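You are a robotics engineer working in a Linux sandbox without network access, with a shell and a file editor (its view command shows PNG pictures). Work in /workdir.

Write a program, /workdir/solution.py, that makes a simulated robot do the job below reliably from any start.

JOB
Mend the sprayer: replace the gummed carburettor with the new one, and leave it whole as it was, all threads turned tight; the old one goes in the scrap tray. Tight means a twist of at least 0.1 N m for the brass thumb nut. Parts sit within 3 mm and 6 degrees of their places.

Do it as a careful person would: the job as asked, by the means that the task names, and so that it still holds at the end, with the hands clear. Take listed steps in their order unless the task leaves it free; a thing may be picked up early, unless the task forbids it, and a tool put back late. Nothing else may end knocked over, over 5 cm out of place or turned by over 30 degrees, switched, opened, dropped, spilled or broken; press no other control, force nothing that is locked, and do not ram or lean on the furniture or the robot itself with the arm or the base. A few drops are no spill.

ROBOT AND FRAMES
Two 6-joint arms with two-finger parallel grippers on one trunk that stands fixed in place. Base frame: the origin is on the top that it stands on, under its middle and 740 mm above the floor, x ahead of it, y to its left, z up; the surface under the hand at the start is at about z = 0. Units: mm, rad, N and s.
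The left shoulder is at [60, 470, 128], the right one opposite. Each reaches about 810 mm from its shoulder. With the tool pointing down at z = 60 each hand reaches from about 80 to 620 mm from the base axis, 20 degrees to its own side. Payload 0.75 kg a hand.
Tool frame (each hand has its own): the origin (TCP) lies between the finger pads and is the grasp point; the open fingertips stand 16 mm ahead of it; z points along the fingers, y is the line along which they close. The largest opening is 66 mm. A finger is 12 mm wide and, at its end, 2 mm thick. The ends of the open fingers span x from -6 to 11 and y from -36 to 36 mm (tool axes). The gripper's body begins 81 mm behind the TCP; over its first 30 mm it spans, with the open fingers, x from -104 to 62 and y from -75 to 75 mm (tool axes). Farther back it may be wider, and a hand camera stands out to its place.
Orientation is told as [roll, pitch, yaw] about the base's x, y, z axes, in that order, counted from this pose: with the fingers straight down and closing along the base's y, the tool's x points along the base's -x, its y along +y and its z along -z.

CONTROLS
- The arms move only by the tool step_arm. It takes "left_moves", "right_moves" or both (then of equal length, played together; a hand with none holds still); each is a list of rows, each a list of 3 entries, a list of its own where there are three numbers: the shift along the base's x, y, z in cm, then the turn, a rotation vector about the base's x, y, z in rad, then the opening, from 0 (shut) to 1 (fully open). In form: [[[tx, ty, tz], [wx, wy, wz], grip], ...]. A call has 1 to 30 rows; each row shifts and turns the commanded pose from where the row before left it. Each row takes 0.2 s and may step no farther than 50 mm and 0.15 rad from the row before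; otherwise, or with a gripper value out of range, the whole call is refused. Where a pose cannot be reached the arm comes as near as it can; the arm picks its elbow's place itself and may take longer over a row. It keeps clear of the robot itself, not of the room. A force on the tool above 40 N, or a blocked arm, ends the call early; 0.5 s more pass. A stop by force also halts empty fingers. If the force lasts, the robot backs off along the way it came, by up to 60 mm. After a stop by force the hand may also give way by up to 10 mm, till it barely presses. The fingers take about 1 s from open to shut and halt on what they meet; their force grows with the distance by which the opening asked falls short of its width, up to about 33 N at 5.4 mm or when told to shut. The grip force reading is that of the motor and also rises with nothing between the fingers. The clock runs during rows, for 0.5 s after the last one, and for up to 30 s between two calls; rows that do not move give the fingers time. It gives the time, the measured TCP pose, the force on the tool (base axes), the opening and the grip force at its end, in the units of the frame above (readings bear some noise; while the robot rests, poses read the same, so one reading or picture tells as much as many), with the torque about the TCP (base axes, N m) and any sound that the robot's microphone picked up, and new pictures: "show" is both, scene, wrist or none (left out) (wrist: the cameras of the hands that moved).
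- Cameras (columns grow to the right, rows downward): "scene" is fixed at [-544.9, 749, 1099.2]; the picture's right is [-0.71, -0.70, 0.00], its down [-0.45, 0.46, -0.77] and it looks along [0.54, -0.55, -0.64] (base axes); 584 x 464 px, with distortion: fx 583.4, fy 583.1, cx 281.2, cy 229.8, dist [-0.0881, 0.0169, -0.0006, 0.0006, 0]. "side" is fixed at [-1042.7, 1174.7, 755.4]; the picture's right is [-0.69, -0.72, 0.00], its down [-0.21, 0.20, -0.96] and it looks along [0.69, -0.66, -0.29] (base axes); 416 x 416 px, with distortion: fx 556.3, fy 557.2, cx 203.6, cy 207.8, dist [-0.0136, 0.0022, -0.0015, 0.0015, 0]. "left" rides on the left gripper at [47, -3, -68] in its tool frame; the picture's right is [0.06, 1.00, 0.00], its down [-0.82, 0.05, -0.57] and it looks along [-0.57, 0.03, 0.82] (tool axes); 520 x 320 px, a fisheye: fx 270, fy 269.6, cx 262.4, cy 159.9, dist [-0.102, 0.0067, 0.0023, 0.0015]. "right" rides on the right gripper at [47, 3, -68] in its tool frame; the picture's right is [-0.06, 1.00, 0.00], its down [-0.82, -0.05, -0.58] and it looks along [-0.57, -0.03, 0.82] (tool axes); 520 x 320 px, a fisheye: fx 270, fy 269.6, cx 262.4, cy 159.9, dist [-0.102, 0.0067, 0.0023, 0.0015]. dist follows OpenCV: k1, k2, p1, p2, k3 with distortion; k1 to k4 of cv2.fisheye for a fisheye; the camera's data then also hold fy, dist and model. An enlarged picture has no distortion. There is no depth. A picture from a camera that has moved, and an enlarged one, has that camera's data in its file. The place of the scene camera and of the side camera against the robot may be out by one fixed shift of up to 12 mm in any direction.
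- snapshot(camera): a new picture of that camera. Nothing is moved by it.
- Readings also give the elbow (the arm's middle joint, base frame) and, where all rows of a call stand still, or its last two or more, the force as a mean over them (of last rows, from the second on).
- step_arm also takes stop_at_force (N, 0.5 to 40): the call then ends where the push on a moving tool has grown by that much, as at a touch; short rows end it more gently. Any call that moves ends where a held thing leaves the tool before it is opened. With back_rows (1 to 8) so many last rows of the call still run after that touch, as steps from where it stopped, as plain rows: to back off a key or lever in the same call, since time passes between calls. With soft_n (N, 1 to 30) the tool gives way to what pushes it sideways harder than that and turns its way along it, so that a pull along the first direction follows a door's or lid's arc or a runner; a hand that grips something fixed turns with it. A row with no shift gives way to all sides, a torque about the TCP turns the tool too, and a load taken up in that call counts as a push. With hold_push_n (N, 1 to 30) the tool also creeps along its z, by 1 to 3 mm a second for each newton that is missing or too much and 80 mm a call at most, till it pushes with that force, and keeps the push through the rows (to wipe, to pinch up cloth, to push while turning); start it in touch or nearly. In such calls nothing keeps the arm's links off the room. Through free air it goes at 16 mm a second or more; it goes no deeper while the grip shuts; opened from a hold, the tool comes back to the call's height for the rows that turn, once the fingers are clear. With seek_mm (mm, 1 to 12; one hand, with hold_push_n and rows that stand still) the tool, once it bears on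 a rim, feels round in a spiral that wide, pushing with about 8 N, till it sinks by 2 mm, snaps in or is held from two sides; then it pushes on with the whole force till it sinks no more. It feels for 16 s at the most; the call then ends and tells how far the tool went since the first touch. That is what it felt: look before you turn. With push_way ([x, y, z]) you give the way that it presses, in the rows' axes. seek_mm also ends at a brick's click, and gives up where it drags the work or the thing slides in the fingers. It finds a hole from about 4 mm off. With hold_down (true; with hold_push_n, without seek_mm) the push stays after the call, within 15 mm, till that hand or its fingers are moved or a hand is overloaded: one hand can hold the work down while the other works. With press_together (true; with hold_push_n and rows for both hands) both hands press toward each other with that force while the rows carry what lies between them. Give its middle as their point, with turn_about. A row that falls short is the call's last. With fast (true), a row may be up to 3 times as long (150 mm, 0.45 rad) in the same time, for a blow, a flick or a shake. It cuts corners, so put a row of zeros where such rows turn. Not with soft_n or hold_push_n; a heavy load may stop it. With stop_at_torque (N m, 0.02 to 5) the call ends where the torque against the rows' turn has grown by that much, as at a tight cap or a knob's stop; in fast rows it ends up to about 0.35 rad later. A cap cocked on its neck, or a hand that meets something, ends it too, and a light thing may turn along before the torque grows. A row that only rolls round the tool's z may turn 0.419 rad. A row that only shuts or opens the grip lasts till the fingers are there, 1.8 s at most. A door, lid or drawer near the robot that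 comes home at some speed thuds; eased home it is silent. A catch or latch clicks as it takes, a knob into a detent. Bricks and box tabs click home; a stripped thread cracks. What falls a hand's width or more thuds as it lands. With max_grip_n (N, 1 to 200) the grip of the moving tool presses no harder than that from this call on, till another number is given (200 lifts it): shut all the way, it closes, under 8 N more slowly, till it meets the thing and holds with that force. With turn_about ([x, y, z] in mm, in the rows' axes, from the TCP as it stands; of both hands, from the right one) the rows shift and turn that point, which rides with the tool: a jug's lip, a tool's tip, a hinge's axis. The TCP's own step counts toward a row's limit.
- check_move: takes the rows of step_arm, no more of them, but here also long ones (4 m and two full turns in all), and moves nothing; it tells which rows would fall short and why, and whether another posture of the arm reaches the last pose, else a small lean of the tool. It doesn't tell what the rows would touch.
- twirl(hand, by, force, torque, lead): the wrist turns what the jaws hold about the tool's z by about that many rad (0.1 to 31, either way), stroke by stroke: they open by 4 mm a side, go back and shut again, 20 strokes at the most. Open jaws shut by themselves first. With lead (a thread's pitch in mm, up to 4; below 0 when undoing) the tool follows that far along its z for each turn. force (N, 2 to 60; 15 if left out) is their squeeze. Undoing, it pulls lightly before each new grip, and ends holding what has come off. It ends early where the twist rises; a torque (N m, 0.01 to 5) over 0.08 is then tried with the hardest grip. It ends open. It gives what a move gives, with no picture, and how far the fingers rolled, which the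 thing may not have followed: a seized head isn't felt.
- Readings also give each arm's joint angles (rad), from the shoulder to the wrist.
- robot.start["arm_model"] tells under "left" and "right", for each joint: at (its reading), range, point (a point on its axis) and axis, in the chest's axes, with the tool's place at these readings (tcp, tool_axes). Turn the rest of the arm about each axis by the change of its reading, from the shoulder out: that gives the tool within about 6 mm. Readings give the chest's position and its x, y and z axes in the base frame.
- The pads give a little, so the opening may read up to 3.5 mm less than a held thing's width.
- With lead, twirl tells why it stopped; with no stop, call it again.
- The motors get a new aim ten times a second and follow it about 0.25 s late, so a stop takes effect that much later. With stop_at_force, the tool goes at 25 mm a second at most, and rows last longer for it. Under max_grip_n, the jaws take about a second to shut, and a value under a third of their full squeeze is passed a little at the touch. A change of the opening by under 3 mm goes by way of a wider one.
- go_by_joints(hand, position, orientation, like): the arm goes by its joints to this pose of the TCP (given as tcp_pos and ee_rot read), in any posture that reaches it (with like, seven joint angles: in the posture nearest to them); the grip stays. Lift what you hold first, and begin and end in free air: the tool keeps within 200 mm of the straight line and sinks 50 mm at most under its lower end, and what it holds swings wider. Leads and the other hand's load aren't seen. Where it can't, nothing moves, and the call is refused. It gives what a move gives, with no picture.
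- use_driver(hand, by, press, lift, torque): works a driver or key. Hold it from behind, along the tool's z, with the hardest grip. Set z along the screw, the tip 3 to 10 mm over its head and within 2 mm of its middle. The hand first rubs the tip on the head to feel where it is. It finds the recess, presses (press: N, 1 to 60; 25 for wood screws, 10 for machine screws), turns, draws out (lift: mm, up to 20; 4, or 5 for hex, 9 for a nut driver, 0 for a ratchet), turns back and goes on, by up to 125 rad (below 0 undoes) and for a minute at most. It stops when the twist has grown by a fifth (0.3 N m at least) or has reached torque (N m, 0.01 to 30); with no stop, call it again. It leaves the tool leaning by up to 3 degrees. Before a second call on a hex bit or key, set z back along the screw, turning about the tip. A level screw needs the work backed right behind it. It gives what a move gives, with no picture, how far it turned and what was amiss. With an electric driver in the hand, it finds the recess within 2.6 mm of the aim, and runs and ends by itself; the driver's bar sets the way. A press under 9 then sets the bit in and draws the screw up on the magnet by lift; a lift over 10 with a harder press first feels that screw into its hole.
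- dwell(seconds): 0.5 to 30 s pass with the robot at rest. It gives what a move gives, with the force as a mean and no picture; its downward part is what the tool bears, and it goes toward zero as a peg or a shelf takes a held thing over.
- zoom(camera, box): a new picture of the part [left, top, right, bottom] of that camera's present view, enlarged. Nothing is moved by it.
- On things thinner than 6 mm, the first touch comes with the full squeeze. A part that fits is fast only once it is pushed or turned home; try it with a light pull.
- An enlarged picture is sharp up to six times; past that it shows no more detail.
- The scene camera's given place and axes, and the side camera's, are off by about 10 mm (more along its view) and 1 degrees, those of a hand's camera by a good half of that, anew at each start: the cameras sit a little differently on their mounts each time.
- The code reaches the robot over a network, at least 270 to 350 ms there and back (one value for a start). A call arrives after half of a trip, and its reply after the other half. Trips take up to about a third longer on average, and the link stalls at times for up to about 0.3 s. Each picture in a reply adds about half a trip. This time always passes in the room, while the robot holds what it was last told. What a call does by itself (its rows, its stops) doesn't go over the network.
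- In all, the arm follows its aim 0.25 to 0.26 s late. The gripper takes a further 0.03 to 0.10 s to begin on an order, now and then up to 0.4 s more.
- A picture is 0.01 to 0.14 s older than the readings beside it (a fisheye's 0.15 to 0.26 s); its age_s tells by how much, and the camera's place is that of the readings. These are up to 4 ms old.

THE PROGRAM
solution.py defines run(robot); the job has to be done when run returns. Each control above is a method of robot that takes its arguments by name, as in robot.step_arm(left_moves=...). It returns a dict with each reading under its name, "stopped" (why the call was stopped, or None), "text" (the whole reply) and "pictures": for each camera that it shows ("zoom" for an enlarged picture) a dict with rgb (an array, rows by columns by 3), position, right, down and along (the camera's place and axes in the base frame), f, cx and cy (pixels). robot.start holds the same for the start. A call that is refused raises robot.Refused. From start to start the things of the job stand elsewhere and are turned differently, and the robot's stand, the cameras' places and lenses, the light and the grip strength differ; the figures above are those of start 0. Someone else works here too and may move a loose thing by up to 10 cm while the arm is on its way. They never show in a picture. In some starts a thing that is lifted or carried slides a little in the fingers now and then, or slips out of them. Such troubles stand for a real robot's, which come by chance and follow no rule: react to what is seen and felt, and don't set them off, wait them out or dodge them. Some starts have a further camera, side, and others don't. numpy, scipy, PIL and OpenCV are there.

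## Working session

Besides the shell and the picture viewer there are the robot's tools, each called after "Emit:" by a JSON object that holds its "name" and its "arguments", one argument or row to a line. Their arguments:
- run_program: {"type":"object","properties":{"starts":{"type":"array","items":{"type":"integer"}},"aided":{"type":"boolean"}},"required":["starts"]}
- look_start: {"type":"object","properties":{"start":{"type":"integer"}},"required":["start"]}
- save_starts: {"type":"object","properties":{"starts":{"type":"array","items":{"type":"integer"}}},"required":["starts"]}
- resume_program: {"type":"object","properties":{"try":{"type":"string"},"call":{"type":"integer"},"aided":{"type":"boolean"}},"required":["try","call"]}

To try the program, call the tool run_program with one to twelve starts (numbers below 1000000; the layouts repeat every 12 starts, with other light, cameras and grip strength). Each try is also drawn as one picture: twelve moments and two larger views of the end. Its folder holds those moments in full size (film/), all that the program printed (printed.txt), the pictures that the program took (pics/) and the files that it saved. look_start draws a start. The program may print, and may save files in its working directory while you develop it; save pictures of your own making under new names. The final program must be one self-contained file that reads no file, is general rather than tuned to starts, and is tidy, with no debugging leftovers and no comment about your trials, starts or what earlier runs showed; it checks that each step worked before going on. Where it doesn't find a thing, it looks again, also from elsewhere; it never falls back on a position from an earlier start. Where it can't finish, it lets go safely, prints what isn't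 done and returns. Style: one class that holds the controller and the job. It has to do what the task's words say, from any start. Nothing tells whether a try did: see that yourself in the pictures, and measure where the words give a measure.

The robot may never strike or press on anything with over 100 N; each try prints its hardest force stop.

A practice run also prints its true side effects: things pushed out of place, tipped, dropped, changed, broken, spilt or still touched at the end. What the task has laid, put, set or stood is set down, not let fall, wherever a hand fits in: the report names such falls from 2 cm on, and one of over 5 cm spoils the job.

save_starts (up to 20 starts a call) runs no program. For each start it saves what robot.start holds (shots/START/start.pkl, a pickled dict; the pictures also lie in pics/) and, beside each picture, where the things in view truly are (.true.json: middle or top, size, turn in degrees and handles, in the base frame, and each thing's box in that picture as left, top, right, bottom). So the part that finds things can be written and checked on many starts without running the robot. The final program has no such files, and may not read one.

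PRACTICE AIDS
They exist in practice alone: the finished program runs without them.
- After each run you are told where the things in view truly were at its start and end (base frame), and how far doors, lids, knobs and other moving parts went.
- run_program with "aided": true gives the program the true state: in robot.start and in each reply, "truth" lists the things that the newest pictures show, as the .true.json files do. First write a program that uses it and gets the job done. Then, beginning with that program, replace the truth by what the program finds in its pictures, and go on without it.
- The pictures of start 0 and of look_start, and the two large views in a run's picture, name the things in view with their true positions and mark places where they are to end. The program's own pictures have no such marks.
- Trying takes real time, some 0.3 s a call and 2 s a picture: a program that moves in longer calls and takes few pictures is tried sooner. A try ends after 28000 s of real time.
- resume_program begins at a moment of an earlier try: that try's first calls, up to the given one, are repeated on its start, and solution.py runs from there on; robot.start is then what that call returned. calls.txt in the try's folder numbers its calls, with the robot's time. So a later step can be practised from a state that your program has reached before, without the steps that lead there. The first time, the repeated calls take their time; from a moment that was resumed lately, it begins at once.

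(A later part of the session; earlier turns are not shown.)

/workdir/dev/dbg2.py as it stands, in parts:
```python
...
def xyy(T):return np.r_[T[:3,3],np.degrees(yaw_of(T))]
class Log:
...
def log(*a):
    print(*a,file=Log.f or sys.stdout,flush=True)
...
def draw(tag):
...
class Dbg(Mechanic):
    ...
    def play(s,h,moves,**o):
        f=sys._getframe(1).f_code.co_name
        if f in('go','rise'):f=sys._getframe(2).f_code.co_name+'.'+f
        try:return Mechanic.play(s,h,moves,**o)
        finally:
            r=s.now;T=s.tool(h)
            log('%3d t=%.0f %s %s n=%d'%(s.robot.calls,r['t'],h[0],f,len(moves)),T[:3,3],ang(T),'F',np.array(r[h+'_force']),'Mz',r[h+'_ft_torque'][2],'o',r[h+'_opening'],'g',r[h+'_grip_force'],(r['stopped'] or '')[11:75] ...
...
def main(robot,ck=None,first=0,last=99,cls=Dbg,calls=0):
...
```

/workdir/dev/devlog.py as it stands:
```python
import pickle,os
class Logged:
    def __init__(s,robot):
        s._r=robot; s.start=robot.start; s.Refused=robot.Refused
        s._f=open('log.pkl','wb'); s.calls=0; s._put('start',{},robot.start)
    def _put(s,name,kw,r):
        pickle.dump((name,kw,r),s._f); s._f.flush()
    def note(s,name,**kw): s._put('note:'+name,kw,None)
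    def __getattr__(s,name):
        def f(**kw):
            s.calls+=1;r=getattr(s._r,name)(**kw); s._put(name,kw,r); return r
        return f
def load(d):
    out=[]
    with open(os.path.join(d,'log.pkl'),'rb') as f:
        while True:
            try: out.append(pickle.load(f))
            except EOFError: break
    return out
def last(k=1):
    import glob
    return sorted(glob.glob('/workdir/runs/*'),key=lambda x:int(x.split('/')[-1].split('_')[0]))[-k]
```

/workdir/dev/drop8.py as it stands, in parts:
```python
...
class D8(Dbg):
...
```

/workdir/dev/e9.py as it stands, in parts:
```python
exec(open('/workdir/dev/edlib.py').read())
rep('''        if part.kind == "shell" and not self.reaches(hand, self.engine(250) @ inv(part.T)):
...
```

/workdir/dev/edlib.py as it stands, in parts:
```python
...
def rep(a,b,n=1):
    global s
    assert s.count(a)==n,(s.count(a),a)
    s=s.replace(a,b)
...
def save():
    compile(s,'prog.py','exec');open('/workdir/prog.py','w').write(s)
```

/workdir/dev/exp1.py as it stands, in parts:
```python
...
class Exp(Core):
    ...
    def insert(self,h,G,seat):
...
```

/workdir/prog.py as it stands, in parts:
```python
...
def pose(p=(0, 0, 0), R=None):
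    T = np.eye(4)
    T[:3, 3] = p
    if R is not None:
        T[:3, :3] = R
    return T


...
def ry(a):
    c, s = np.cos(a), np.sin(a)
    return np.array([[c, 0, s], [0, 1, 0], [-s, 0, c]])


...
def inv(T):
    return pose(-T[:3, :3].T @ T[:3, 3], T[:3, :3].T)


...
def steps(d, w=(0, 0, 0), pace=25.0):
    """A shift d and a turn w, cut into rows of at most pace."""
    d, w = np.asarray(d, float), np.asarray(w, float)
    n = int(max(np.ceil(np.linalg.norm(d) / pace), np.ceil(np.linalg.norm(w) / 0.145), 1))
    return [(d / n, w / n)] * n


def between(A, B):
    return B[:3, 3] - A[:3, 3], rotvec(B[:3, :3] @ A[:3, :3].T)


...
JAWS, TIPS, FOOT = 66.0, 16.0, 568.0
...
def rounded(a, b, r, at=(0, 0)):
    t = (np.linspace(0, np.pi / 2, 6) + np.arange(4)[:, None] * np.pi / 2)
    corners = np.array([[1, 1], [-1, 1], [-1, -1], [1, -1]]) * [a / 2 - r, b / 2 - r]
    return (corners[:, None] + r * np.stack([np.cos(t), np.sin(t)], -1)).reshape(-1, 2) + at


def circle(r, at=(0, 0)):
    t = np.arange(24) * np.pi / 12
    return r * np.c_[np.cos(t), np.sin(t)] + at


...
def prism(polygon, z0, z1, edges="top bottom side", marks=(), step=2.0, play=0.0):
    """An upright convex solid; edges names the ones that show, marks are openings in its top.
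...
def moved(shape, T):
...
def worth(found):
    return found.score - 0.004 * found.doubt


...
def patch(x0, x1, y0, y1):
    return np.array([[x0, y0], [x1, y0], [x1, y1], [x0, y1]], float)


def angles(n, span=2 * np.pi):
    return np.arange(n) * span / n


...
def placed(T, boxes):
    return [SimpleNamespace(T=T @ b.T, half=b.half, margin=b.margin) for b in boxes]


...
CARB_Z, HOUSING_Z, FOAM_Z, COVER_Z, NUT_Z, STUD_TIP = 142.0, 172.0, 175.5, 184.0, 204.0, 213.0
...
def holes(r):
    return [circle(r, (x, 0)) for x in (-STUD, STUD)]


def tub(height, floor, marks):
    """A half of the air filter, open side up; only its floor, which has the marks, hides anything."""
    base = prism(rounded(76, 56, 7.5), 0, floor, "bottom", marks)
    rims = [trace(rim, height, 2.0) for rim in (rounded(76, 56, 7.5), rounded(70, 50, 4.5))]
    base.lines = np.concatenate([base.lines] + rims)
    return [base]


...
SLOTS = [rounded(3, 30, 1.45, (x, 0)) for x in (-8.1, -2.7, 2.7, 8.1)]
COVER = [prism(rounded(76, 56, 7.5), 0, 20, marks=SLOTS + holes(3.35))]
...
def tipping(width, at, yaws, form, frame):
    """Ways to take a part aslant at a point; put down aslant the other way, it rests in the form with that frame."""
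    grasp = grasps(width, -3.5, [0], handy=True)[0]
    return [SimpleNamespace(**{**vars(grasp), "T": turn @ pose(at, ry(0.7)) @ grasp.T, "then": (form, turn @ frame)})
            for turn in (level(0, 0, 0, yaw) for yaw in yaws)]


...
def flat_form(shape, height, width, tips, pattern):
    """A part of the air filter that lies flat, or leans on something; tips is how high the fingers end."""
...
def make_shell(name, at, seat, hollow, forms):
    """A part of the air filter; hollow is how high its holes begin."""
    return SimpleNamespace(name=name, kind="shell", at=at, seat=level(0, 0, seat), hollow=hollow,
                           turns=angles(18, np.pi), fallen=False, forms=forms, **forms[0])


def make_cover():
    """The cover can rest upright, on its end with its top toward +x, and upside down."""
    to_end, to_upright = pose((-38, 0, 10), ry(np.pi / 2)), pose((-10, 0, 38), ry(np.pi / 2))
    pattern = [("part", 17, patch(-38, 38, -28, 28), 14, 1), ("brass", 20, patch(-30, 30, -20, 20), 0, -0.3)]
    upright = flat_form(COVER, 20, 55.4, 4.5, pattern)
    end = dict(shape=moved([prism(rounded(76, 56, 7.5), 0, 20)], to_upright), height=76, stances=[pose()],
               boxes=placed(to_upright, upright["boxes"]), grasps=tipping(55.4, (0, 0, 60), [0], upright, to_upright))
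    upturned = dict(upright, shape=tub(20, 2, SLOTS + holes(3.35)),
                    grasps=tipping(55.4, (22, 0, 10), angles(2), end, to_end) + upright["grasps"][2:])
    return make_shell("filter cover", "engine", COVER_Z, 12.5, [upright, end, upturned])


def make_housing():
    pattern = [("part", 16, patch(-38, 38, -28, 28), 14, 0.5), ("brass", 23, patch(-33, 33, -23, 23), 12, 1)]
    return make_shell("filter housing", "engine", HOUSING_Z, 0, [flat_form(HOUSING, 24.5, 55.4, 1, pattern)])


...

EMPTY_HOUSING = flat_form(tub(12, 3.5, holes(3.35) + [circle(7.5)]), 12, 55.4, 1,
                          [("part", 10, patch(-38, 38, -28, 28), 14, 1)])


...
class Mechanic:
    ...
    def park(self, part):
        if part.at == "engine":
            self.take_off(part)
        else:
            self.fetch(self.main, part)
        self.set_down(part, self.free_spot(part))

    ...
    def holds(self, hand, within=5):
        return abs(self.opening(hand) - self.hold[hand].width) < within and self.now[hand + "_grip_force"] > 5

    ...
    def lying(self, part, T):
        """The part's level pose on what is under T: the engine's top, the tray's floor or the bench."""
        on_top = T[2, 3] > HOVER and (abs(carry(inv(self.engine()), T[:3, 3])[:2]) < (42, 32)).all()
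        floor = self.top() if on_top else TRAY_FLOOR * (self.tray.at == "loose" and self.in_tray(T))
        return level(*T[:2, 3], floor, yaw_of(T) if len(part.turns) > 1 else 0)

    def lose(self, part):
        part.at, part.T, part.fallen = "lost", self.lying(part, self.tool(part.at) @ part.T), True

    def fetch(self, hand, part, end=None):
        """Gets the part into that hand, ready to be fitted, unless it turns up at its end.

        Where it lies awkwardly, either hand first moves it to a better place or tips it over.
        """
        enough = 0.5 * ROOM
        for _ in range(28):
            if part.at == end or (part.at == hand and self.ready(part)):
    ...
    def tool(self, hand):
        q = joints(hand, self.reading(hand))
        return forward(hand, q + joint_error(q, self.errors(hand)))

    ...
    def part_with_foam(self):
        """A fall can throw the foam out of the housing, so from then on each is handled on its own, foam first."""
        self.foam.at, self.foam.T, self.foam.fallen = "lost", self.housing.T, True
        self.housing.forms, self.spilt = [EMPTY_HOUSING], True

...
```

```bash
cd /workdir; cat > dev/e15.py <<'E'
exec(open('/workdir/dev/edlib.py').read())
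between('def make_cover():','def make_housing():','''def tub_forms(upright, underside):
    """The ways in which a half of the air filter can rest: upright, on its end with its top toward +x, upside down."""
    half = upright["height"] / 2
    to_end, to_upright = pose((-38, 0, half), ry(np.pi / 2)), pose((-half, 0, 38), ry(np.pi / 2))
    end = dict(shape=moved([prism(rounded(76, 56, 7.5), 0, 2 * half)], to_upright), height=76, stances=[pose()],
               boxes=placed(to_upright, upright["boxes"]), grasps=tipping(55.4, (0, 0, 60), [0], upright, to_upright))
    upturned = dict(upright, shape=underside,
                    grasps=tipping(55.4, (22, 0, half), angles(2), end, to_end) + upright["grasps"][2:])
    return [upright, end, upturned]


def make_cover():
    pattern = [("part", 17, patch(-38, 38, -28, 28), 14, 1), ("brass", 20, patch(-30, 30, -20, 20), 0, -0.3)]
    forms = tub_forms(flat_form(COVER, 20, 55.4, 4.5, pattern), tub(20, 2, SLOTS + holes(3.35)))
    return make_shell("filter cover", "engine", COVER_Z, 12.5, forms)


''')
rep('''EMPTY_HOUSING = flat_form(tub(12, 3.5, holes(3.35) + [circle(7.5)]), 12, 55.4, 1,
                          [("part", 10, patch(-38, 38, -28, 28), 14, 1)])
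''','''def empty_housing_forms():
    marks, pattern = holes(3.35) + [circle(7.5)], [("part", 10, patch(-38, 38, -28, 28), 14, 1)]
    return tub_forms(flat_form(tub(12, 3.5, marks), 12, 55.4, 1, pattern),
                     [prism(rounded(76, 56, 7.5), 0, 12, marks=marks)])
''')
rep('self.housing.forms, self.spilt = [EMPTY_HOUSING], True','self.housing.forms, self.spilt = empty_housing_forms(), True')
rep('''    def lose(self, part):
        part.at, part.T, part.fallen = "lost", self.lying(part, self.tool(part.at) @ part.T), True
''','''    def lose(self, part):
        """Notes that a held part has slipped out; where it is the housing, the fingers may have closed on its foam."""
        hand, held = part.at, part.T
        part.at, part.T, part.fallen = "lost", self.lying(part, self.tool(hand) @ held), True
        if part is self.housing and self.foam.at == "housing":
            self.hold[hand] = self.foam.grasps[0]
            if self.holds(hand):
                self.part_with_foam()
                self.foam.at, self.foam.T = hand, held
''')
save()
E
cat dev/edlib.py; python3 dev/e15.py; diff dev/prog_v14.py prog.py; cat dev/drop7.py dev/drop8.py
```

```text
s=open('/workdir/prog.py').read()
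def rep(a,b,n=1):
    global s
    assert s.count(a)==n,(s.count(a),a)
    s=s.replace(a,b)
def between(a,b,new):
    global s
    assert s.count(a)==1,(s.count(a),a)
    i=s.index(a);j=s.index(b,i);s=s[:i]+new+s[j:]
def save():
    compile(s,'prog.py','exec');open('/workdir/prog.py','w').write(s)
638a639,649
> def tub_forms(upright, underside):
>     """The ways in which a half of the air filter can rest: upright, on its end with its top toward +x, upside down."""
>     half = upright["height"] / 2
>     to_end, to_upright = pose((-38, 0, half), ry(np.pi / 2)), pose((-half, 0, 38), ry(np.pi / 2))
>     end = dict(shape=moved([prism(rounded(76, 56, 7.5), 0, 2 * half)], to_upright), height=76, stances=[pose()],
>                boxes=placed(to_upright, upright["boxes"]), grasps=tipping(55.4, (0, 0, 60), [0], upright, to_upright))
>     upturned = dict(upright, shape=underside,
>                     grasps=tipping(55.4, (22, 0, half), angles(2), end, to_end) + upright["grasps"][2:])
>     return [upright, end, upturned]
> 
> 
640,641d650
<     """The cover can rest upright, on its end with its top toward +x, and upside down."""
<     to_end, to_upright = pose((-38, 0, 10), ry(np.pi / 2)), pose((-10, 0, 38), ry(np.pi / 2))
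643,648c652,653
<     upright = flat_form(COVER, 20, 55.4, 4.5, pattern)
<     end = dict(shape=moved([prism(rounded(76, 56, 7.5), 0, 20)], to_upright), height=76, stances=[pose()],
<                boxes=placed(to_upright, upright["boxes"]), grasps=tipping(55.4, (0, 0, 60), [0], upright, to_upright))
<     upturned = dict(upright, shape=tub(20, 2, SLOTS + holes(3.35)),
<                     grasps=tipping(55.4, (22, 0, 10), angles(2), end, to_end) + upright["grasps"][2:])
<     return make_shell("filter cover", "engine", COVER_Z, 12.5, [upright, end, upturned])
---
>     forms = tub_forms(flat_form(COVER, 20, 55.4, 4.5, pattern), tub(20, 2, SLOTS + holes(3.35)))
>     return make_shell("filter cover", "engine", COVER_Z, 12.5, forms)
661,662c666,669
< EMPTY_HOUSING = flat_form(tub(12, 3.5, holes(3.35) + [circle(7.5)]), 12, 55.4, 1,
<                           [("part", 10, patch(-38, 38, -28, 28), 14, 1)])
---
> def empty_housing_forms():
>     marks, pattern = holes(3.35) + [circle(7.5)], [("part", 10, patch(-38, 38, -28, 28), 14, 1)]
>     return tub_forms(flat_form(tub(12, 3.5, marks), 12, 55.4, 1, pattern),
>                      [prism(rounded(76, 56, 7.5), 0, 12, marks=marks)])
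1008c1015,1022
<         part.at, part.T, part.fallen = "lost", self.lying(part, self.tool(part.at) @ part.T), True
---
>         """Notes that a held part has slipped out; where it is the housing, the fingers may have closed on its foam."""
>         hand, held = part.at, part.T
>         part.at, part.T, part.fallen = "lost", self.lying(part, self.tool(hand) @ held), True
>         if part is self.housing and self.foam.at == "housing":
>             self.hold[hand] = self.foam.grasps[0]
>             if self.holds(hand):
>                 self.part_with_foam()
>                 self.foam.at, self.foam.T = hand, held
1764c1778
<         self.housing.forms, self.spilt = [EMPTY_HOUSING], True
---
>         self.housing.forms, self.spilt = empty_housing_forms(), True
# lets cover, old and new carburettor go on their way; saves close pictures and truth
import dbg2,zlib
from dbg2 import *
class Dropped(Exception):pass
class D7(Dbg):
    armed=None;shots=[]
    def truth(s,key):
        out={}
        for c in ('scene','left','right'):
            for e in s.robot.snapshot(camera=c)['truth']:
                if key in e['name']:out=e
        return out
    def play(s,h,moves,**o):
        if s.armed and len(moves)>6 and s.armed.at==h and sys._getframe(1).f_code.co_name=='follow':
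            p=s.armed;s.armed=None
            rng=np.random.default_rng(zlib.crc32(str(s.robot.start['left_tcp_pos']).encode()+str(s.now['t']).encode()))
            k=int(len(moves)*rng.uniform(.1,.9))
            try:Dbg.play(s,h,moves[:k]+[66]+moves[k:],**o)
            except RuntimeError:pass
            s.robot.dwell(seconds=2)
            key=p.name.split()[0 if p.kind=='carb' else 1]
            e=s.truth(key);print('DROP',key,'%d/%d'%(k,len(moves)),e.get('centre'),e.get('yaw'),'tilt',e.get('tilt'))
            s.lose(p)
            if e:
                c=e['centre'];p.at,p.T='loose',level(c[0],c[1],0,np.radians(e['yaw']))
                if c[2]<60 and e['tilt']>5:
                  for j,(z,dy) in enumerate(((130,0),(130,1.2))):
                    try:
                        G=s.wound(level(c[0],c[1],z),0);G=G@pose(R=rz(dy))
                        s.travel(h,s.eased(h,G));v=s.look(h)
                        s.shots.append(dict(rgb=v.rgb,f=v.f,c=v.c,dist=v.dist,pose=v.pose,blind=v.blind,truth=e))
                    except RuntimeError as x:print(x)
                pickle.dump(s.shots,open('shots.pkl','wb'))
                if c[2]>100:raise SystemExit
            raise Dropped
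        return Dbg.play(s,h,moves,**o)
    def work(s):
        s.shots=[]
        try:
            for j in Mechanic.jobs(s)[:7]:
                s.armed=j[2] if len(j)>2 and j[2] in(s.cover,s.old,s.new) else None
                try:
                    if not s.persist(*j):print('FAILED');break
                except Dropped:pass
        except SystemExit:pass
# lets cover and housing go on their way to the bench, and lets the program do the rest
import dbg2,zlib
from dbg2 import *
class D8(Dbg):
    armed=None
    def truth(s,keys):
        out={}
        for c in ('scene','left','right'):
            for e in s.robot.snapshot(camera=c)['truth']:
                for key in keys:
                    if key in e['name']:out[key]=(e['centre'],e['yaw'],e['tilt'])
        return out
    def set_down(s,p,spot):
        if p.name in('filter cover','filter housing') and not getattr(p,'dropped',0):s.armed=p
        return Dbg.set_down(s,p,spot)
    def play(s,h,moves,**o):
        if s.armed and len(moves)>6 and s.armed.at==h and sys._getframe(1).f_code.co_name=='follow':
            p=s.armed;s.armed=None;p.dropped=1
            rng=np.random.default_rng(zlib.crc32(str(s.robot.start['left_tcp_pos']).encode()+p.name.encode()))
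            k=int(len(moves)*(rng.uniform(.5,.8) if p is s.cover else rng.uniform(.3,.6)))
            try:Dbg.play(s,h,moves[:k]+[66]+moves[k:],**o)
            finally:
                s.robot.dwell(seconds=2)
                t='DROP %d/%d %s'%(k,len(moves),s.truth(['cover'] if p is s.cover else ['housing','foam']));print(t);log(t)
            return False
        return Dbg.play(s,h,moves,**o)
    def size_up(s,p,v):
        Log.fits=[];r=Dbg.size_up(s,p,v);draw('size_up');log('      form',p.name,r,[i for i,f in enumerate(p.forms) if f['shape'] is p.shape],xyy(p.T),'tilt %.0f'%np.degrees(np.arccos(min(p.T[2,2],1))));return r
    def jobs(s):return Dbg.jobs(s)[:10]
```

```bash
cd /workdir; cat > dev/drop10.py <<'E'
# the fingers get the foam alone; later the empty housing is laid upside down and the program has to cope
import dbg2,zlib
from dbg2 import *
from drop8 import D8
class D10(Dbg):
    cheated=flipped=False
    truth=D8.truth
    def size_up(s,p,v):
        Log.fits=[];r=Dbg.size_up(s,p,v)
        sc=[max([worth(f[3]) for f in Log.fits if f[1] is form['shape']]) for form in p.forms]
        draw('size_up');log('      form',p.name,r,[i for i,f in enumerate(p.forms) if f['shape'] is p.shape],np.round(sc,2).tolist(),xyy(p.T),'tilt %.0f'%np.degrees(np.arccos(min(p.T[2,2],1))));return r
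    def grasp(s,h,g,force=200):
        if not s.cheated and any(g is x for x in s.housing.grasps):
            s.cheated=True;s.play(h,steps((0,0,22),pace=4));s.play(h,steps((0,0,HOUSING_Z+15+TIPS-s.tool(h)[2,3]),pace=2));s.hold[h]=g;s.play(h,[0],max_grip_n=200);s.fake=True;return
        Dbg.grasp(s,h,g,force)
    def lift(s,p):
        if getattr(s,'fake',0):s.fake=False;p.T=inv(s.hold[p.at].T)
        Dbg.lift(s,p)
    def flip(s):
        p=s.housing
        if not s.flipped:
            s.flipped=True
            f=empty_housing_forms()
            p.forms=tub_forms(dict(f[0],shape=f[2]['shape']),f[0]['shape']);vars(p).update(p.forms[2]);p.fallen=True
        s.park(p)
        t='FLIPPED %s'%s.truth(['housing','foam']);print(t);log(t)
        p.forms=empty_housing_forms();p.at='lost';p.fallen=True
    def jobs(s):
        j=Dbg.jobs(s);return j[:5]+[('flip',s.flip),('back',s.park,s.housing),('show',lambda:print('BACK',s.truth(['housing','foam'])))]
E
cat > solution.py <<'E'
import sys
sys.path.insert(0,'/workdir/dev')
import dbg2,drop10
def run(robot):dbg2.main(robot,cls=drop10.D10)
E
python3 -c "import solution"
```

```text
(no output)
```

Emit:
{"name": "run_program", "arguments": {
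  "starts": [443,444,448],
  "aided": true
}}

```text
start 443: the program ran to its end; ended at 737 s after 373 calls; force stops 0; side effects: none; picture: runs/060_start443/film.png
truly, at the start (base frame, mm): new carburettor middle [222.0, -207.0, 15.0], turned -18.0 degrees; cream filter housing middle [145.0, -40.0, 178.0], turned -90.0 degrees; yellow filter foam middle [145.0, -40.0, 186.0], turned -90.0 degrees; black filter cover middle [145.0, -40.0, 194.0], turned -90.0 degrees; brass thumb nut middle [145.0, -18.0, 211.0], turned -90.0 degrees; brass thumb nut middle [145.0, -62.0, 211.0], turned -90.0 degrees; gummed carburettor middle [140.0, -40.0, 157.0], turned -90.0 degrees; scrap tray top [19.0, -224.0, 4.0], turned -179.0 degrees; scrap tray middle [19.0, -224.0, 12.0], turned -179.0 degrees
truly, at the end (base frame, mm): new carburettor middle [222.0, -207.0, 15.0], turned -18.0 degrees; cream filter housing middle [507.0, -265.0, 6.0], turned -30.0 degrees; yellow filter foam middle [312.0, -430.0, 11.0], turned -150.0 degrees; black filter cover middle [401.0, -341.0, 10.0], turned -150.0 degrees; brass thumb nut middle [339.0, -233.0, 8.0], turned 82.0 degrees; brass thumb nut middle [267.0, -325.0, 8.0], turned -38.0 degrees; gummed carburettor middle [140.0, -40.0, 157.0], turned -90.0 degrees; scrap tray top [19.0, -224.0, 4.0], turned -179.0 degrees; carburettor leaflet middle [439.0, 86.0, 133.0], turned -109.0 degrees
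Trying to take off the filter housing: the filter housing has left the fingers
FLIPPED {'housing': ([505.0, -266.0, 6.0], 150.0, 180), 'foam': ([312.0, -430.0, 11.0], -150.0, 0)}
Trying to back: the arm cannot follow
BACK {'housing': ([507.0, -265.0, 6.0], -30.0, 0), 'foam': ([312.0, -430.0, 11.0], -150.0, 0)}
The sprayer is mended.

start 444: the program ran to its end; ended at 663 s after 355 calls; force stops 0; side effects: none; picture: runs/060_start444/film.png
truly, at the start (base frame, mm): new carburettor middle [179.0, -92.0, 15.0], turned -15.0 degrees; cream filter housing middle [145.0, 60.0, 178.0], turned -90.0 degrees; yellow filter foam middle [145.0, 60.0, 186.0], turned -90.0 degrees; black filter cover middle [145.0, 60.0, 194.0], turned -90.0 degrees; brass thumb nut middle [145.0, 82.0, 211.0], turned -90.0 degrees; brass thumb nut middle [145.0, 38.0, 211.0], turned -90.0 degrees; gummed carburettor middle [141.0, 60.0, 157.0], turned -90.0 degrees; scrap tray top [37.0, -207.0, 4.0], turned 124.0 degrees; carburettor leaflet middle [435.0, 63.0, 133.0], turned -80.0 degrees; scrap tray middle [37.0, -207.0, 12.0], turned 124.0 degrees
truly, at the end (base frame, mm): new carburettor middle [179.0, -92.0, 15.0], turned -15.0 degrees; cream filter housing middle [307.0, 469.0, 6.0], turned -89.0 degrees; yellow filter foam middle [413.0, 394.0, 11.0], turned 61.0 degrees; black filter cover middle [293.0, 347.0, 10.0], turned 92.0 degrees; brass thumb nut middle [39.0, 196.0, 8.0], turned 77.0 degrees; brass thumb nut middle [204.0, 255.0, 8.0], turned 17.0 degrees; gummed carburettor middle [141.0, 60.0, 157.0], turned -90.0 degrees; scrap tray top [37.0, -207.0, 4.0], turned 124.0 degrees; carburettor leaflet middle [435.0, 63.0, 133.0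], turned -80.0 degrees
Trying to take off the filter housing: the filter housing has left the fingers
FLIPPED {'housing': ([308.0, 470.0, 6.0], 91.0, 180), 'foam': ([413.0, 394.0, 11.0], 61.0, 0)}
BACK {'housing': ([307.0, 469.0, 6.0], -89.0, 0), 'foam': ([413.0, 394.0, 11.0], 61.0, 0)}
The sprayer is mended.

start 448: the program ran to its end; ended at 651 s after 350 calls; force stops 0; side effects: none; picture: runs/060_start448/film.png
truly, at the start (base frame, mm): new carburettor middle [208.0, -155.0, 16.0], turned -162.0 degrees; cream filter housing middle [145.0, -40.0, 178.0], turned -90.0 degrees; black filter cover middle [145.0, -40.0, 194.0], turned -90.0 degrees; brass thumb nut middle [145.0, -18.0, 211.0], turned -90.0 degrees; brass thumb nut middle [145.0, -62.0, 211.0], turned -90.0 degrees; gummed carburettor middle [140.0, -40.0, 157.0], turned -90.0 degrees; scrap tray top [39.0, -201.0, 4.0], turned -112.0 degrees; scrap tray middle [39.0, -201.0, 12.0], turned -112.0 degrees
truly, at the end (base frame, mm): new carburettor middle [208.0, -155.0, 16.0], turned -162.0 degrees; cream filter housing middle [441.0, -417.0, 6.0], turned 61.0 degrees; yellow filter foam middle [414.0, -297.0, 11.0], turned -149.0 degrees; black filter cover middle [290.0, -355.0, 10.0], turned -149.0 degrees; brass thumb nut middle [307.0, -236.0, 8.0], turned -40.0 degrees; brass thumb nut middle [188.0, -281.0, 8.0], turned -102.0 degrees; gummed carburettor middle [140.0, -40.0, 157.0], turned -90.0 degrees; scrap tray top [39.0, -201.0, 4.0], turned -112.0 degrees; carburettor leaflet middle [402.0, 81.0, 133.0], turned -85.0 degrees
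Trying to take off the filter housing: the filter housing has left the fingers
FLIPPED {'housing': ([441.0, -418.0, 6.0], 60.0, 180), 'foam': ([414.0, -297.0, 11.0], -149.0, 0)}
BACK {'housing': ([441.0, -417.0, 6.0], 61.0, 0), 'foam': ([414.0, -297.0, 11.0], -149.0, 0)}
The sprayer is mended.
```

```bash
cd /workdir; cp prog.py solution.py; for r in runs/060_*; do echo "## $r"; grep "form " $r/trace.txt | cut -c1-120; grep -A9 -m1 RECOVER $r/trace.txt | grep -v RECOVER | cut -c1-150; done; grep -B8 -A4 "reach" runs/060_start443/trace.txt | grep -v reach_for | grep -B8 -A4 "out of reach" | cut -c1-420
```

```text
## runs/060_start443
      form filter housing True [2] [0.85, 0.35, 0.94] [ 505.6 -268.6   -1.8  149.7] tilt 0
      form filter housing True [1] [0.25, 0.96, 0.1] [ 159.2 -265.3   -0.4    1.8] tilt 1
      form filter housing True [0] [0.97, 0.35, 0.67] [ 459.9 -223.8   -0.8  119.5] tilt 1
      form filter housing True [2] [0.67, 0.26, 1.0] [ 504.8 -267.8   -1.5  150.3] tilt 1
      form filter housing True [2] [0.68, 0.28, 1.0] [ 504.9 -267.9   -2.5  150.3] tilt 1
      form filter housing True [1] [0.17, 0.98, 0.26] [ 159.6 -266.3    0.    -0.1] tilt 1
      form filter housing True [0] [0.99, 0.36, 0.83] [ 475.2 -240.8   -0.2  120.1] tilt 1
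140 t=318 l recover n=1 [301.1 413.1 327.3] [ 0.3 -0.3  1.1] F [-0.7  0.8 -1.1] Mz 0.0 o 66.2 g 0.1 
141 t=319 r recover.rise n=1 [144.9 -40.7 278.9] [-0.  -0.8 89.3] F [ -2.9 -13.   -9.4] Mz 0.02 o 44.9 g 32.7 
  TRUTH carburettor [222.0, -207.0, 15.0] tilt 0; housing [145.0, -40.0, 178.0] tilt 0; foam [143.0, -40.0, 259.0] tilt 1; cover [401.0, -341.0, 10.0]
143 t=324 r follow n=17 [ 311.5 -429.4  124. ] [-0.3 -0.6 30.2] F [1.3 0.4 3.8] Mz -0.01 o 44.9 g 32.4 
    fit 20 check_hold 0.99 doubt 0.9 [-1.7 -0.1  1.5] [-0.2  0.8  0. ]
      held [ 1.5  0.1 30.3] [   0.2    0.6 -180. ]
145 t=326 r set_down.go n=3 [ 312.9 -430.3   72.8] [-0.   0.3 30.1] F [ 2.2 -0.3  3.8] Mz 0.0 o 44.9 g 33.1 
146 t=328 r aim n=5 [ 314.2 -431.3   66.6] [-0.3  0.6 30. ] F [ 1.5 -0.3  5.4] Mz 0.02 o 44.9 g 33.1 
147 t=330 r lower n=8 [ 313.4 -431.1   36.8] [-0.2  0.5 30.1] F [ 1.4 -0.7  5. ] Mz -0.05 o 44.9 g 33.9 
## runs/060_start444
      form filter housing True [2] [0.81, 0.35, 1.0] [312.9 468.4  -1.7 -90.5] tilt 1
      form filter housing True [1] [0.29, 0.87, 0.15] [ 134.9  230.3   -0.8 -150.3] tilt 1
      form filter housing True [0] [0.96, 0.36, 0.65] [ 136.9  231.1   -1.8 -150.8] tilt 1
      form filter housing True [2] [0.66, 0.27, 0.97] [313.1 469.2  -3.5 -90.4] tilt 1
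      form filter housing True [2] [0.65, 0.51, 0.97] [313.1 469.4  -3.3 -90.4] tilt 1
      form filter housing True [1] [0.18, 0.89, 0.3] [ 135.   231.6   -1.  -150.5] tilt 0
      form filter housing True [0] [0.96, 0.37, 0.85] [ 137.   232.1   -1.  -149.8] tilt 0
140 t=304 l recover.rise n=1 [149.   62.6 279.2] [  0.2  -0.9 -90.5] F [-1.9 10.3 -7. ] Mz 0.02 o 44.9 g 33.2 
141 t=305 r recover n=1 [ 303.5 -402.7  328.4] [ 0.2 -1.4  3.1] F [-0.1 -0.7 -0.5] Mz -0.03 o 66.2 g 0.0 
  TRUTH carburettor [179.0, -92.0, 15.0] tilt 0; housing [145.0, 60.0, 178.0] tilt 0; foam [144.0, 60.0, 258.0] tilt 1; cover [293.0, 347.0, 10.0] til
143 t=311 l follow n=23 [419.4 394.7 124.2] [ 0.6 -0.9 59.6] F [ 0.8 -0.4  4.7] Mz 0.04 o 44.9 g 33.4 
    fit 20 check_hold 1.00 doubt 0.9 [2.4 0.  0.3] [-0.1 -0.4  0. ]
      held [ 0.7  0.1 31.6] [ 0.  -0.3 -0. ]
145 t=313 l set_down.go n=3 [420.4 394.6  72.2] [-0.1 -0.1 60.3] F [ 1.  -0.5  4.3] Mz -0.05 o 44.9 g 33.4 
146 t=315 l aim n=5 [419.4 393.8  67.6] [ 0.4  0.5 59.8] F [ 0.4 -1.4  3.9] Mz -0.11 o 44.9 g 33.1 
147 t=317 l lower n=8 [419.5 393.4  39.3] [ 0.2  0.7 59.6] F [1.4 0.  4.4] Mz -0.05 o 44.9 g 32.4 
## runs/060_start448
      form filter foam True [0] [1.0] [ 412.7 -295.6    2.2 -149.6] tilt 0
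      form filter housing True [2] [0.84, 0.27, 0.98] [ 439.4 -417.1    3.  -179.3] tilt 0
      form filter housing True [1] [0.33, 0.92, 0.18] [ 399.8 -413.4    1.7  -30.9] tilt 0
      form filter housing True [0] [0.91, 0.38, 0.67] [ 392.2 -412.2    2.    59.9] tilt 1
      form filter housing True [2] [0.58, 0.38, 0.94] [ 441.  -415.4    3.2   60.1] tilt 1
      form filter housing True [2] [0.59, 0.29, 0.97] [ 442.2 -417.5    2.9   59.9] tilt 1
      form filter housing True [1] [0.2, 0.87, 0.29] [ 399.  -410.     1.2  -28.9] tilt 0
      form filter housing True [0] [0.95, 0.32, 0.83] [ 391.2 -413.3    1.9   59.9] tilt 0
138 t=299 l recover n=1 [302.4 409.4 330.1] [-0.1 -0.9 -1.7] F [-0.3  0.2  0.2] Mz 0.02 o 66.0 g 0.0 
139 t=300 r recover.rise n=1 [138.2 -42.2 280.5] [-0.3 -1.1 89. ] F [ -2.5 -13.5  -8.8] Mz -0.01 o 45.0 g 33.0 
  TRUTH carburettor [208.0, -155.0, 16.0] tilt 2; housing [145.0, -40.0, 178.0] tilt 0; foam [143.0, -42.0, 260.0] tilt 1; cover [290.0, -355.0, 10.0]
141 t=305 r follow n=16 [ 407.7 -295.   118.4] [ 0.  -0.2 30.3] F [-4.4 -1.8  2.1] Mz 0.01 o 45.0 g 33.5 
    fit 20 check_hold 1.00 doubt 0.6 [-1.5 -0.1  1.1] [-0.1  0.3 -0.1]
      held [ 1.6  0.1 30.8] [   0.1    0.1 -179.9]
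143 t=307 r set_down.go n=3 [ 414.3 -294.3   76.5] [-0.3 -0.4 30. ] F [1.4 1.6 4. ] Mz -0.03 o 45.0 g 32.9 
144 t=309 r aim n=5 [ 413.3 -296.7   66.3] [-0.2  0.1 30.2] F [1.  1.1 5.2] Mz 0.0 o 45.0 g 33.1 
145 t=311 r lower n=8 [ 413.5 -296.8   37.8] [-0.2  0.  30.4] F [2.5 0.6 4.6] Mz 0.04 o 45.0 g 33.4 
```

```bash
cd /workdir; n=$(grep -n RECOVER runs/060_start443/trace.txt | tail -1 | cut -d: -f1); sed -n $((n-6)),$((n+8))p runs/060_start443/trace.txt | cut -c1-330; python3 - <<'E'
import sys;sys.path.insert(0,'dev')
import devlog
L=devlog.load('runs/060_start443')
for i,e in enumerate(L):
    if isinstance(e[2],dict) and 'out of reach' in e[2].get('text',''): print(i,e[2]['text'][:900])
E
```

```text
290 t=579 r grasp n=1 [ 502.6 -266.3   16.2] [  0.1  -0.4 150.4] F [-4.6 -2.6  3.3] Mz -0.02 o 55.3 g 32.9 
291 t=581 r lift.rise n=3 [ 497.9 -268.6   23.2] [  1.7  -1.4 150.1] F [ 3.2  1.3 -6.8] Mz 0.01 o 55.3 g 32.5 
292 t=582 r lift.rise n=4 [ 500.8 -267.7   99.4] [  1.8  -1.4 149.9] F [ 2.5  0.8 -6.6] Mz 0.0 o 55.3 g 33.0 
    fit 50 check_hold 1.00 doubt 0.1 [-0.  -0.1 -0.2] [ 0.1 -0.1  0. ]
      held [ 3.3 -0.1 18.1] [ 0.1 -0.1  0.1]
294 t=589 r follow n=39 [ 481.  -239.4  287.8] [-1.4  1.9 22.3] F [-0.5  0.1  1.9] Mz 0.04 o 55.3 g 32.7 
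RECOVER [('gummed carburettor', 'engine'), ('new carburettor', 'loose'), ('filter housing', 'right'), ('filter foam', 'loose'), ('filter cover', 'loose'), ('thumb nut', 'loose'), ('thumb nut', 'loose'), ('scrap tray', 'loose'), ('leaflet', 'loose')]
295 t=590 l recover n=1 [301.7 412.8 327.5] [ 0.3 -0.4  1.1] F [-0.5 -0.4  0.6] Mz 0.04 o 66.2 g 0.0 
  TRUTH carburettor [222.0, -207.0, 15.0] tilt 0; housing [477.0, -238.0, 277.0] tilt 178; foam [312.0, -430.0, 11.0] tilt 0; cover [401.0, -341.0, 10.0] tilt 0; nut [339.0, -233.0, 8.0] tilt 0; nut [267.0, -325.0, 8.0] tilt 0; carburettor [140.0, -40.0, 157.0] tilt 0; tray [19.0, -224.0, 4.0] tilt None; leaflet [439.0, 86.0, 13
297 t=595 r follow n=18 [ 460.5 -226.   116.2] [ -1.2  -1.  -60.1] F [8.1 4.7 2.8] Mz -0.01 o 55.3 g 32.7 
    fit 51 check_hold 0.99 doubt 0.1 [-0.2 -0.1  0.1] [ 0.  -0.3  0.1]
      held [ 3.5 -0.1 18. ] [ 0.1 -0.4  0.1]
299 t=597 r set_down.go n=4 [ 461.8 -225.2   66.5] [  0.5   0.1 -59.6] F [2.2 1.  3.3] Mz 0.02 o 55.3 g 33.2 
300 t=599 r aim n=5 [ 463.  -225.2   53.9] [  0.6   0.4 -60. ] F [2.  0.6 4.4] Mz 0.04 o 55.3 g 32.6 
301 t=602 r lower n=8 [ 462.5 -225.3   25.4] [  0.7   0.5 -60. ] F [1.3 1.3 4.4] Mz -0.01 o 55.3 g 33.0 
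294 t: 588.8
left_tcp_pos: [304.9, 409.0, 325.9]
left_ee_rot: [0.002, -0.017, -0.005]
left_force: [0.2, 1.1, -1.1]
left_ft_torque: [0.01, 0.01, -0.01]
left_opening: 66.2
left_grip_force: 0.0
left_joint angles: [0.248, -0.314, 0.0, 1.566, -0.005, 1.874, 0.241]
left_elbow: [23.7, 480.2, 432.1]
right_tcp_pos: [479.7, -238.8, 289.5]
right_ee_rot: [-0.001, 0.033, 0.398]
right_force: [-0.5, 0.1, 1.9]
right_ft_torque: [-0.03, 0.16, 0.04]
right_opening: 55.3
right_grip_force: 32.7
right_joint angles: [0.503, 0.703, 0.0, 0.264, 0.002, 2.21, 0.105]
right_elbow: [269.3, -354.6, 318.6]
right hand out of reach, approached as far as the arm can: row 23 (row 23: joint 5 at its end (1 is at the shoulder); short by 7.0 mm and 0.122 rad)
right joints allow a turn about the tool's z of: [2.793, -3.142]
chest position: [0.2, 0.0, 128.1]
chest axes: [[1.0, 0.0, 0.0], [0.0, 1.0, 0.0], [0.0, 0.0, 1.0]]
```

```bash
cd /workdir; grep -h DROP runs/045_*/printed.txt | grep -v cover | cut -c1-100; cmp prog.py solution.py; awk 'length>120' prog.py | wc -l; python3 -m pyflakes prog.py 2>&1 | head; cp prog.py dev/prog_v15.py
```

```text
DROP gummed 8/18 [115.0, -73.0, 25.0] -58.0 tilt 90
DROP new 9/17 [72.0, -50.0, 27.0] -50.0 tilt 90
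DROP gummed 7/15 [-65.0, -165.0, 15.0] 11.0 tilt 0
DROP new 1/7 [116.0, -232.0, 15.0] -89.0 tilt 0
DROP gummed 1/14 [140.0, 59.0, 157.0] -89.0 tilt 0
DROP gummed 8/20 [201.0, 213.0, 15.0] 104.0 tilt 0
DROP new 10/26 [232.0, 147.0, 15.0] -158.0 tilt 0
DROP gummed 5/15 [-295.0, -490.0, -725.0] -43.0 tilt 0
DROP new 12/17 [49.0, -241.0, 22.0] -43.0 tilt 165
DROP gummed 6/17 [139.0, -187.0, 15.0] -102.0 tilt 0
DROP new 4/17 [3.0, -149.0, 15.0] -32.0 tilt 0
DROP gummed 7/15 [24.0, -157.0, 32.0] 18.0 tilt 90
DROP new 33/39 [143.0, -58.0, 157.0] -151.0 tilt 0
DROP gummed 4/15 [-40.0, -68.0, 15.0] -7.0 tilt 0
DROP new 11/15 [155.0, -220.0, 15.0] 70.0 tilt 0
DROP gummed 6/20 [192.0, 169.0, 15.0] 103.0 tilt 0
DROP new 11/37 [251.0, 169.0, 15.0] -84.0 tilt 0
DROP gummed 13/22 [212.0, -271.0, 15.0] -178.0 tilt 180
DROP new 8/15 [-10.0, 98.0, 15.0] -136.0 tilt 180
DROP gummed 11/16 [10.0, -226.0, 19.0] -28.0 tilt 0
DROP new 5/42 [291.0, -176.0, 15.0] 1.0 tilt 0
0
python3.13: No module named pyflakes
```

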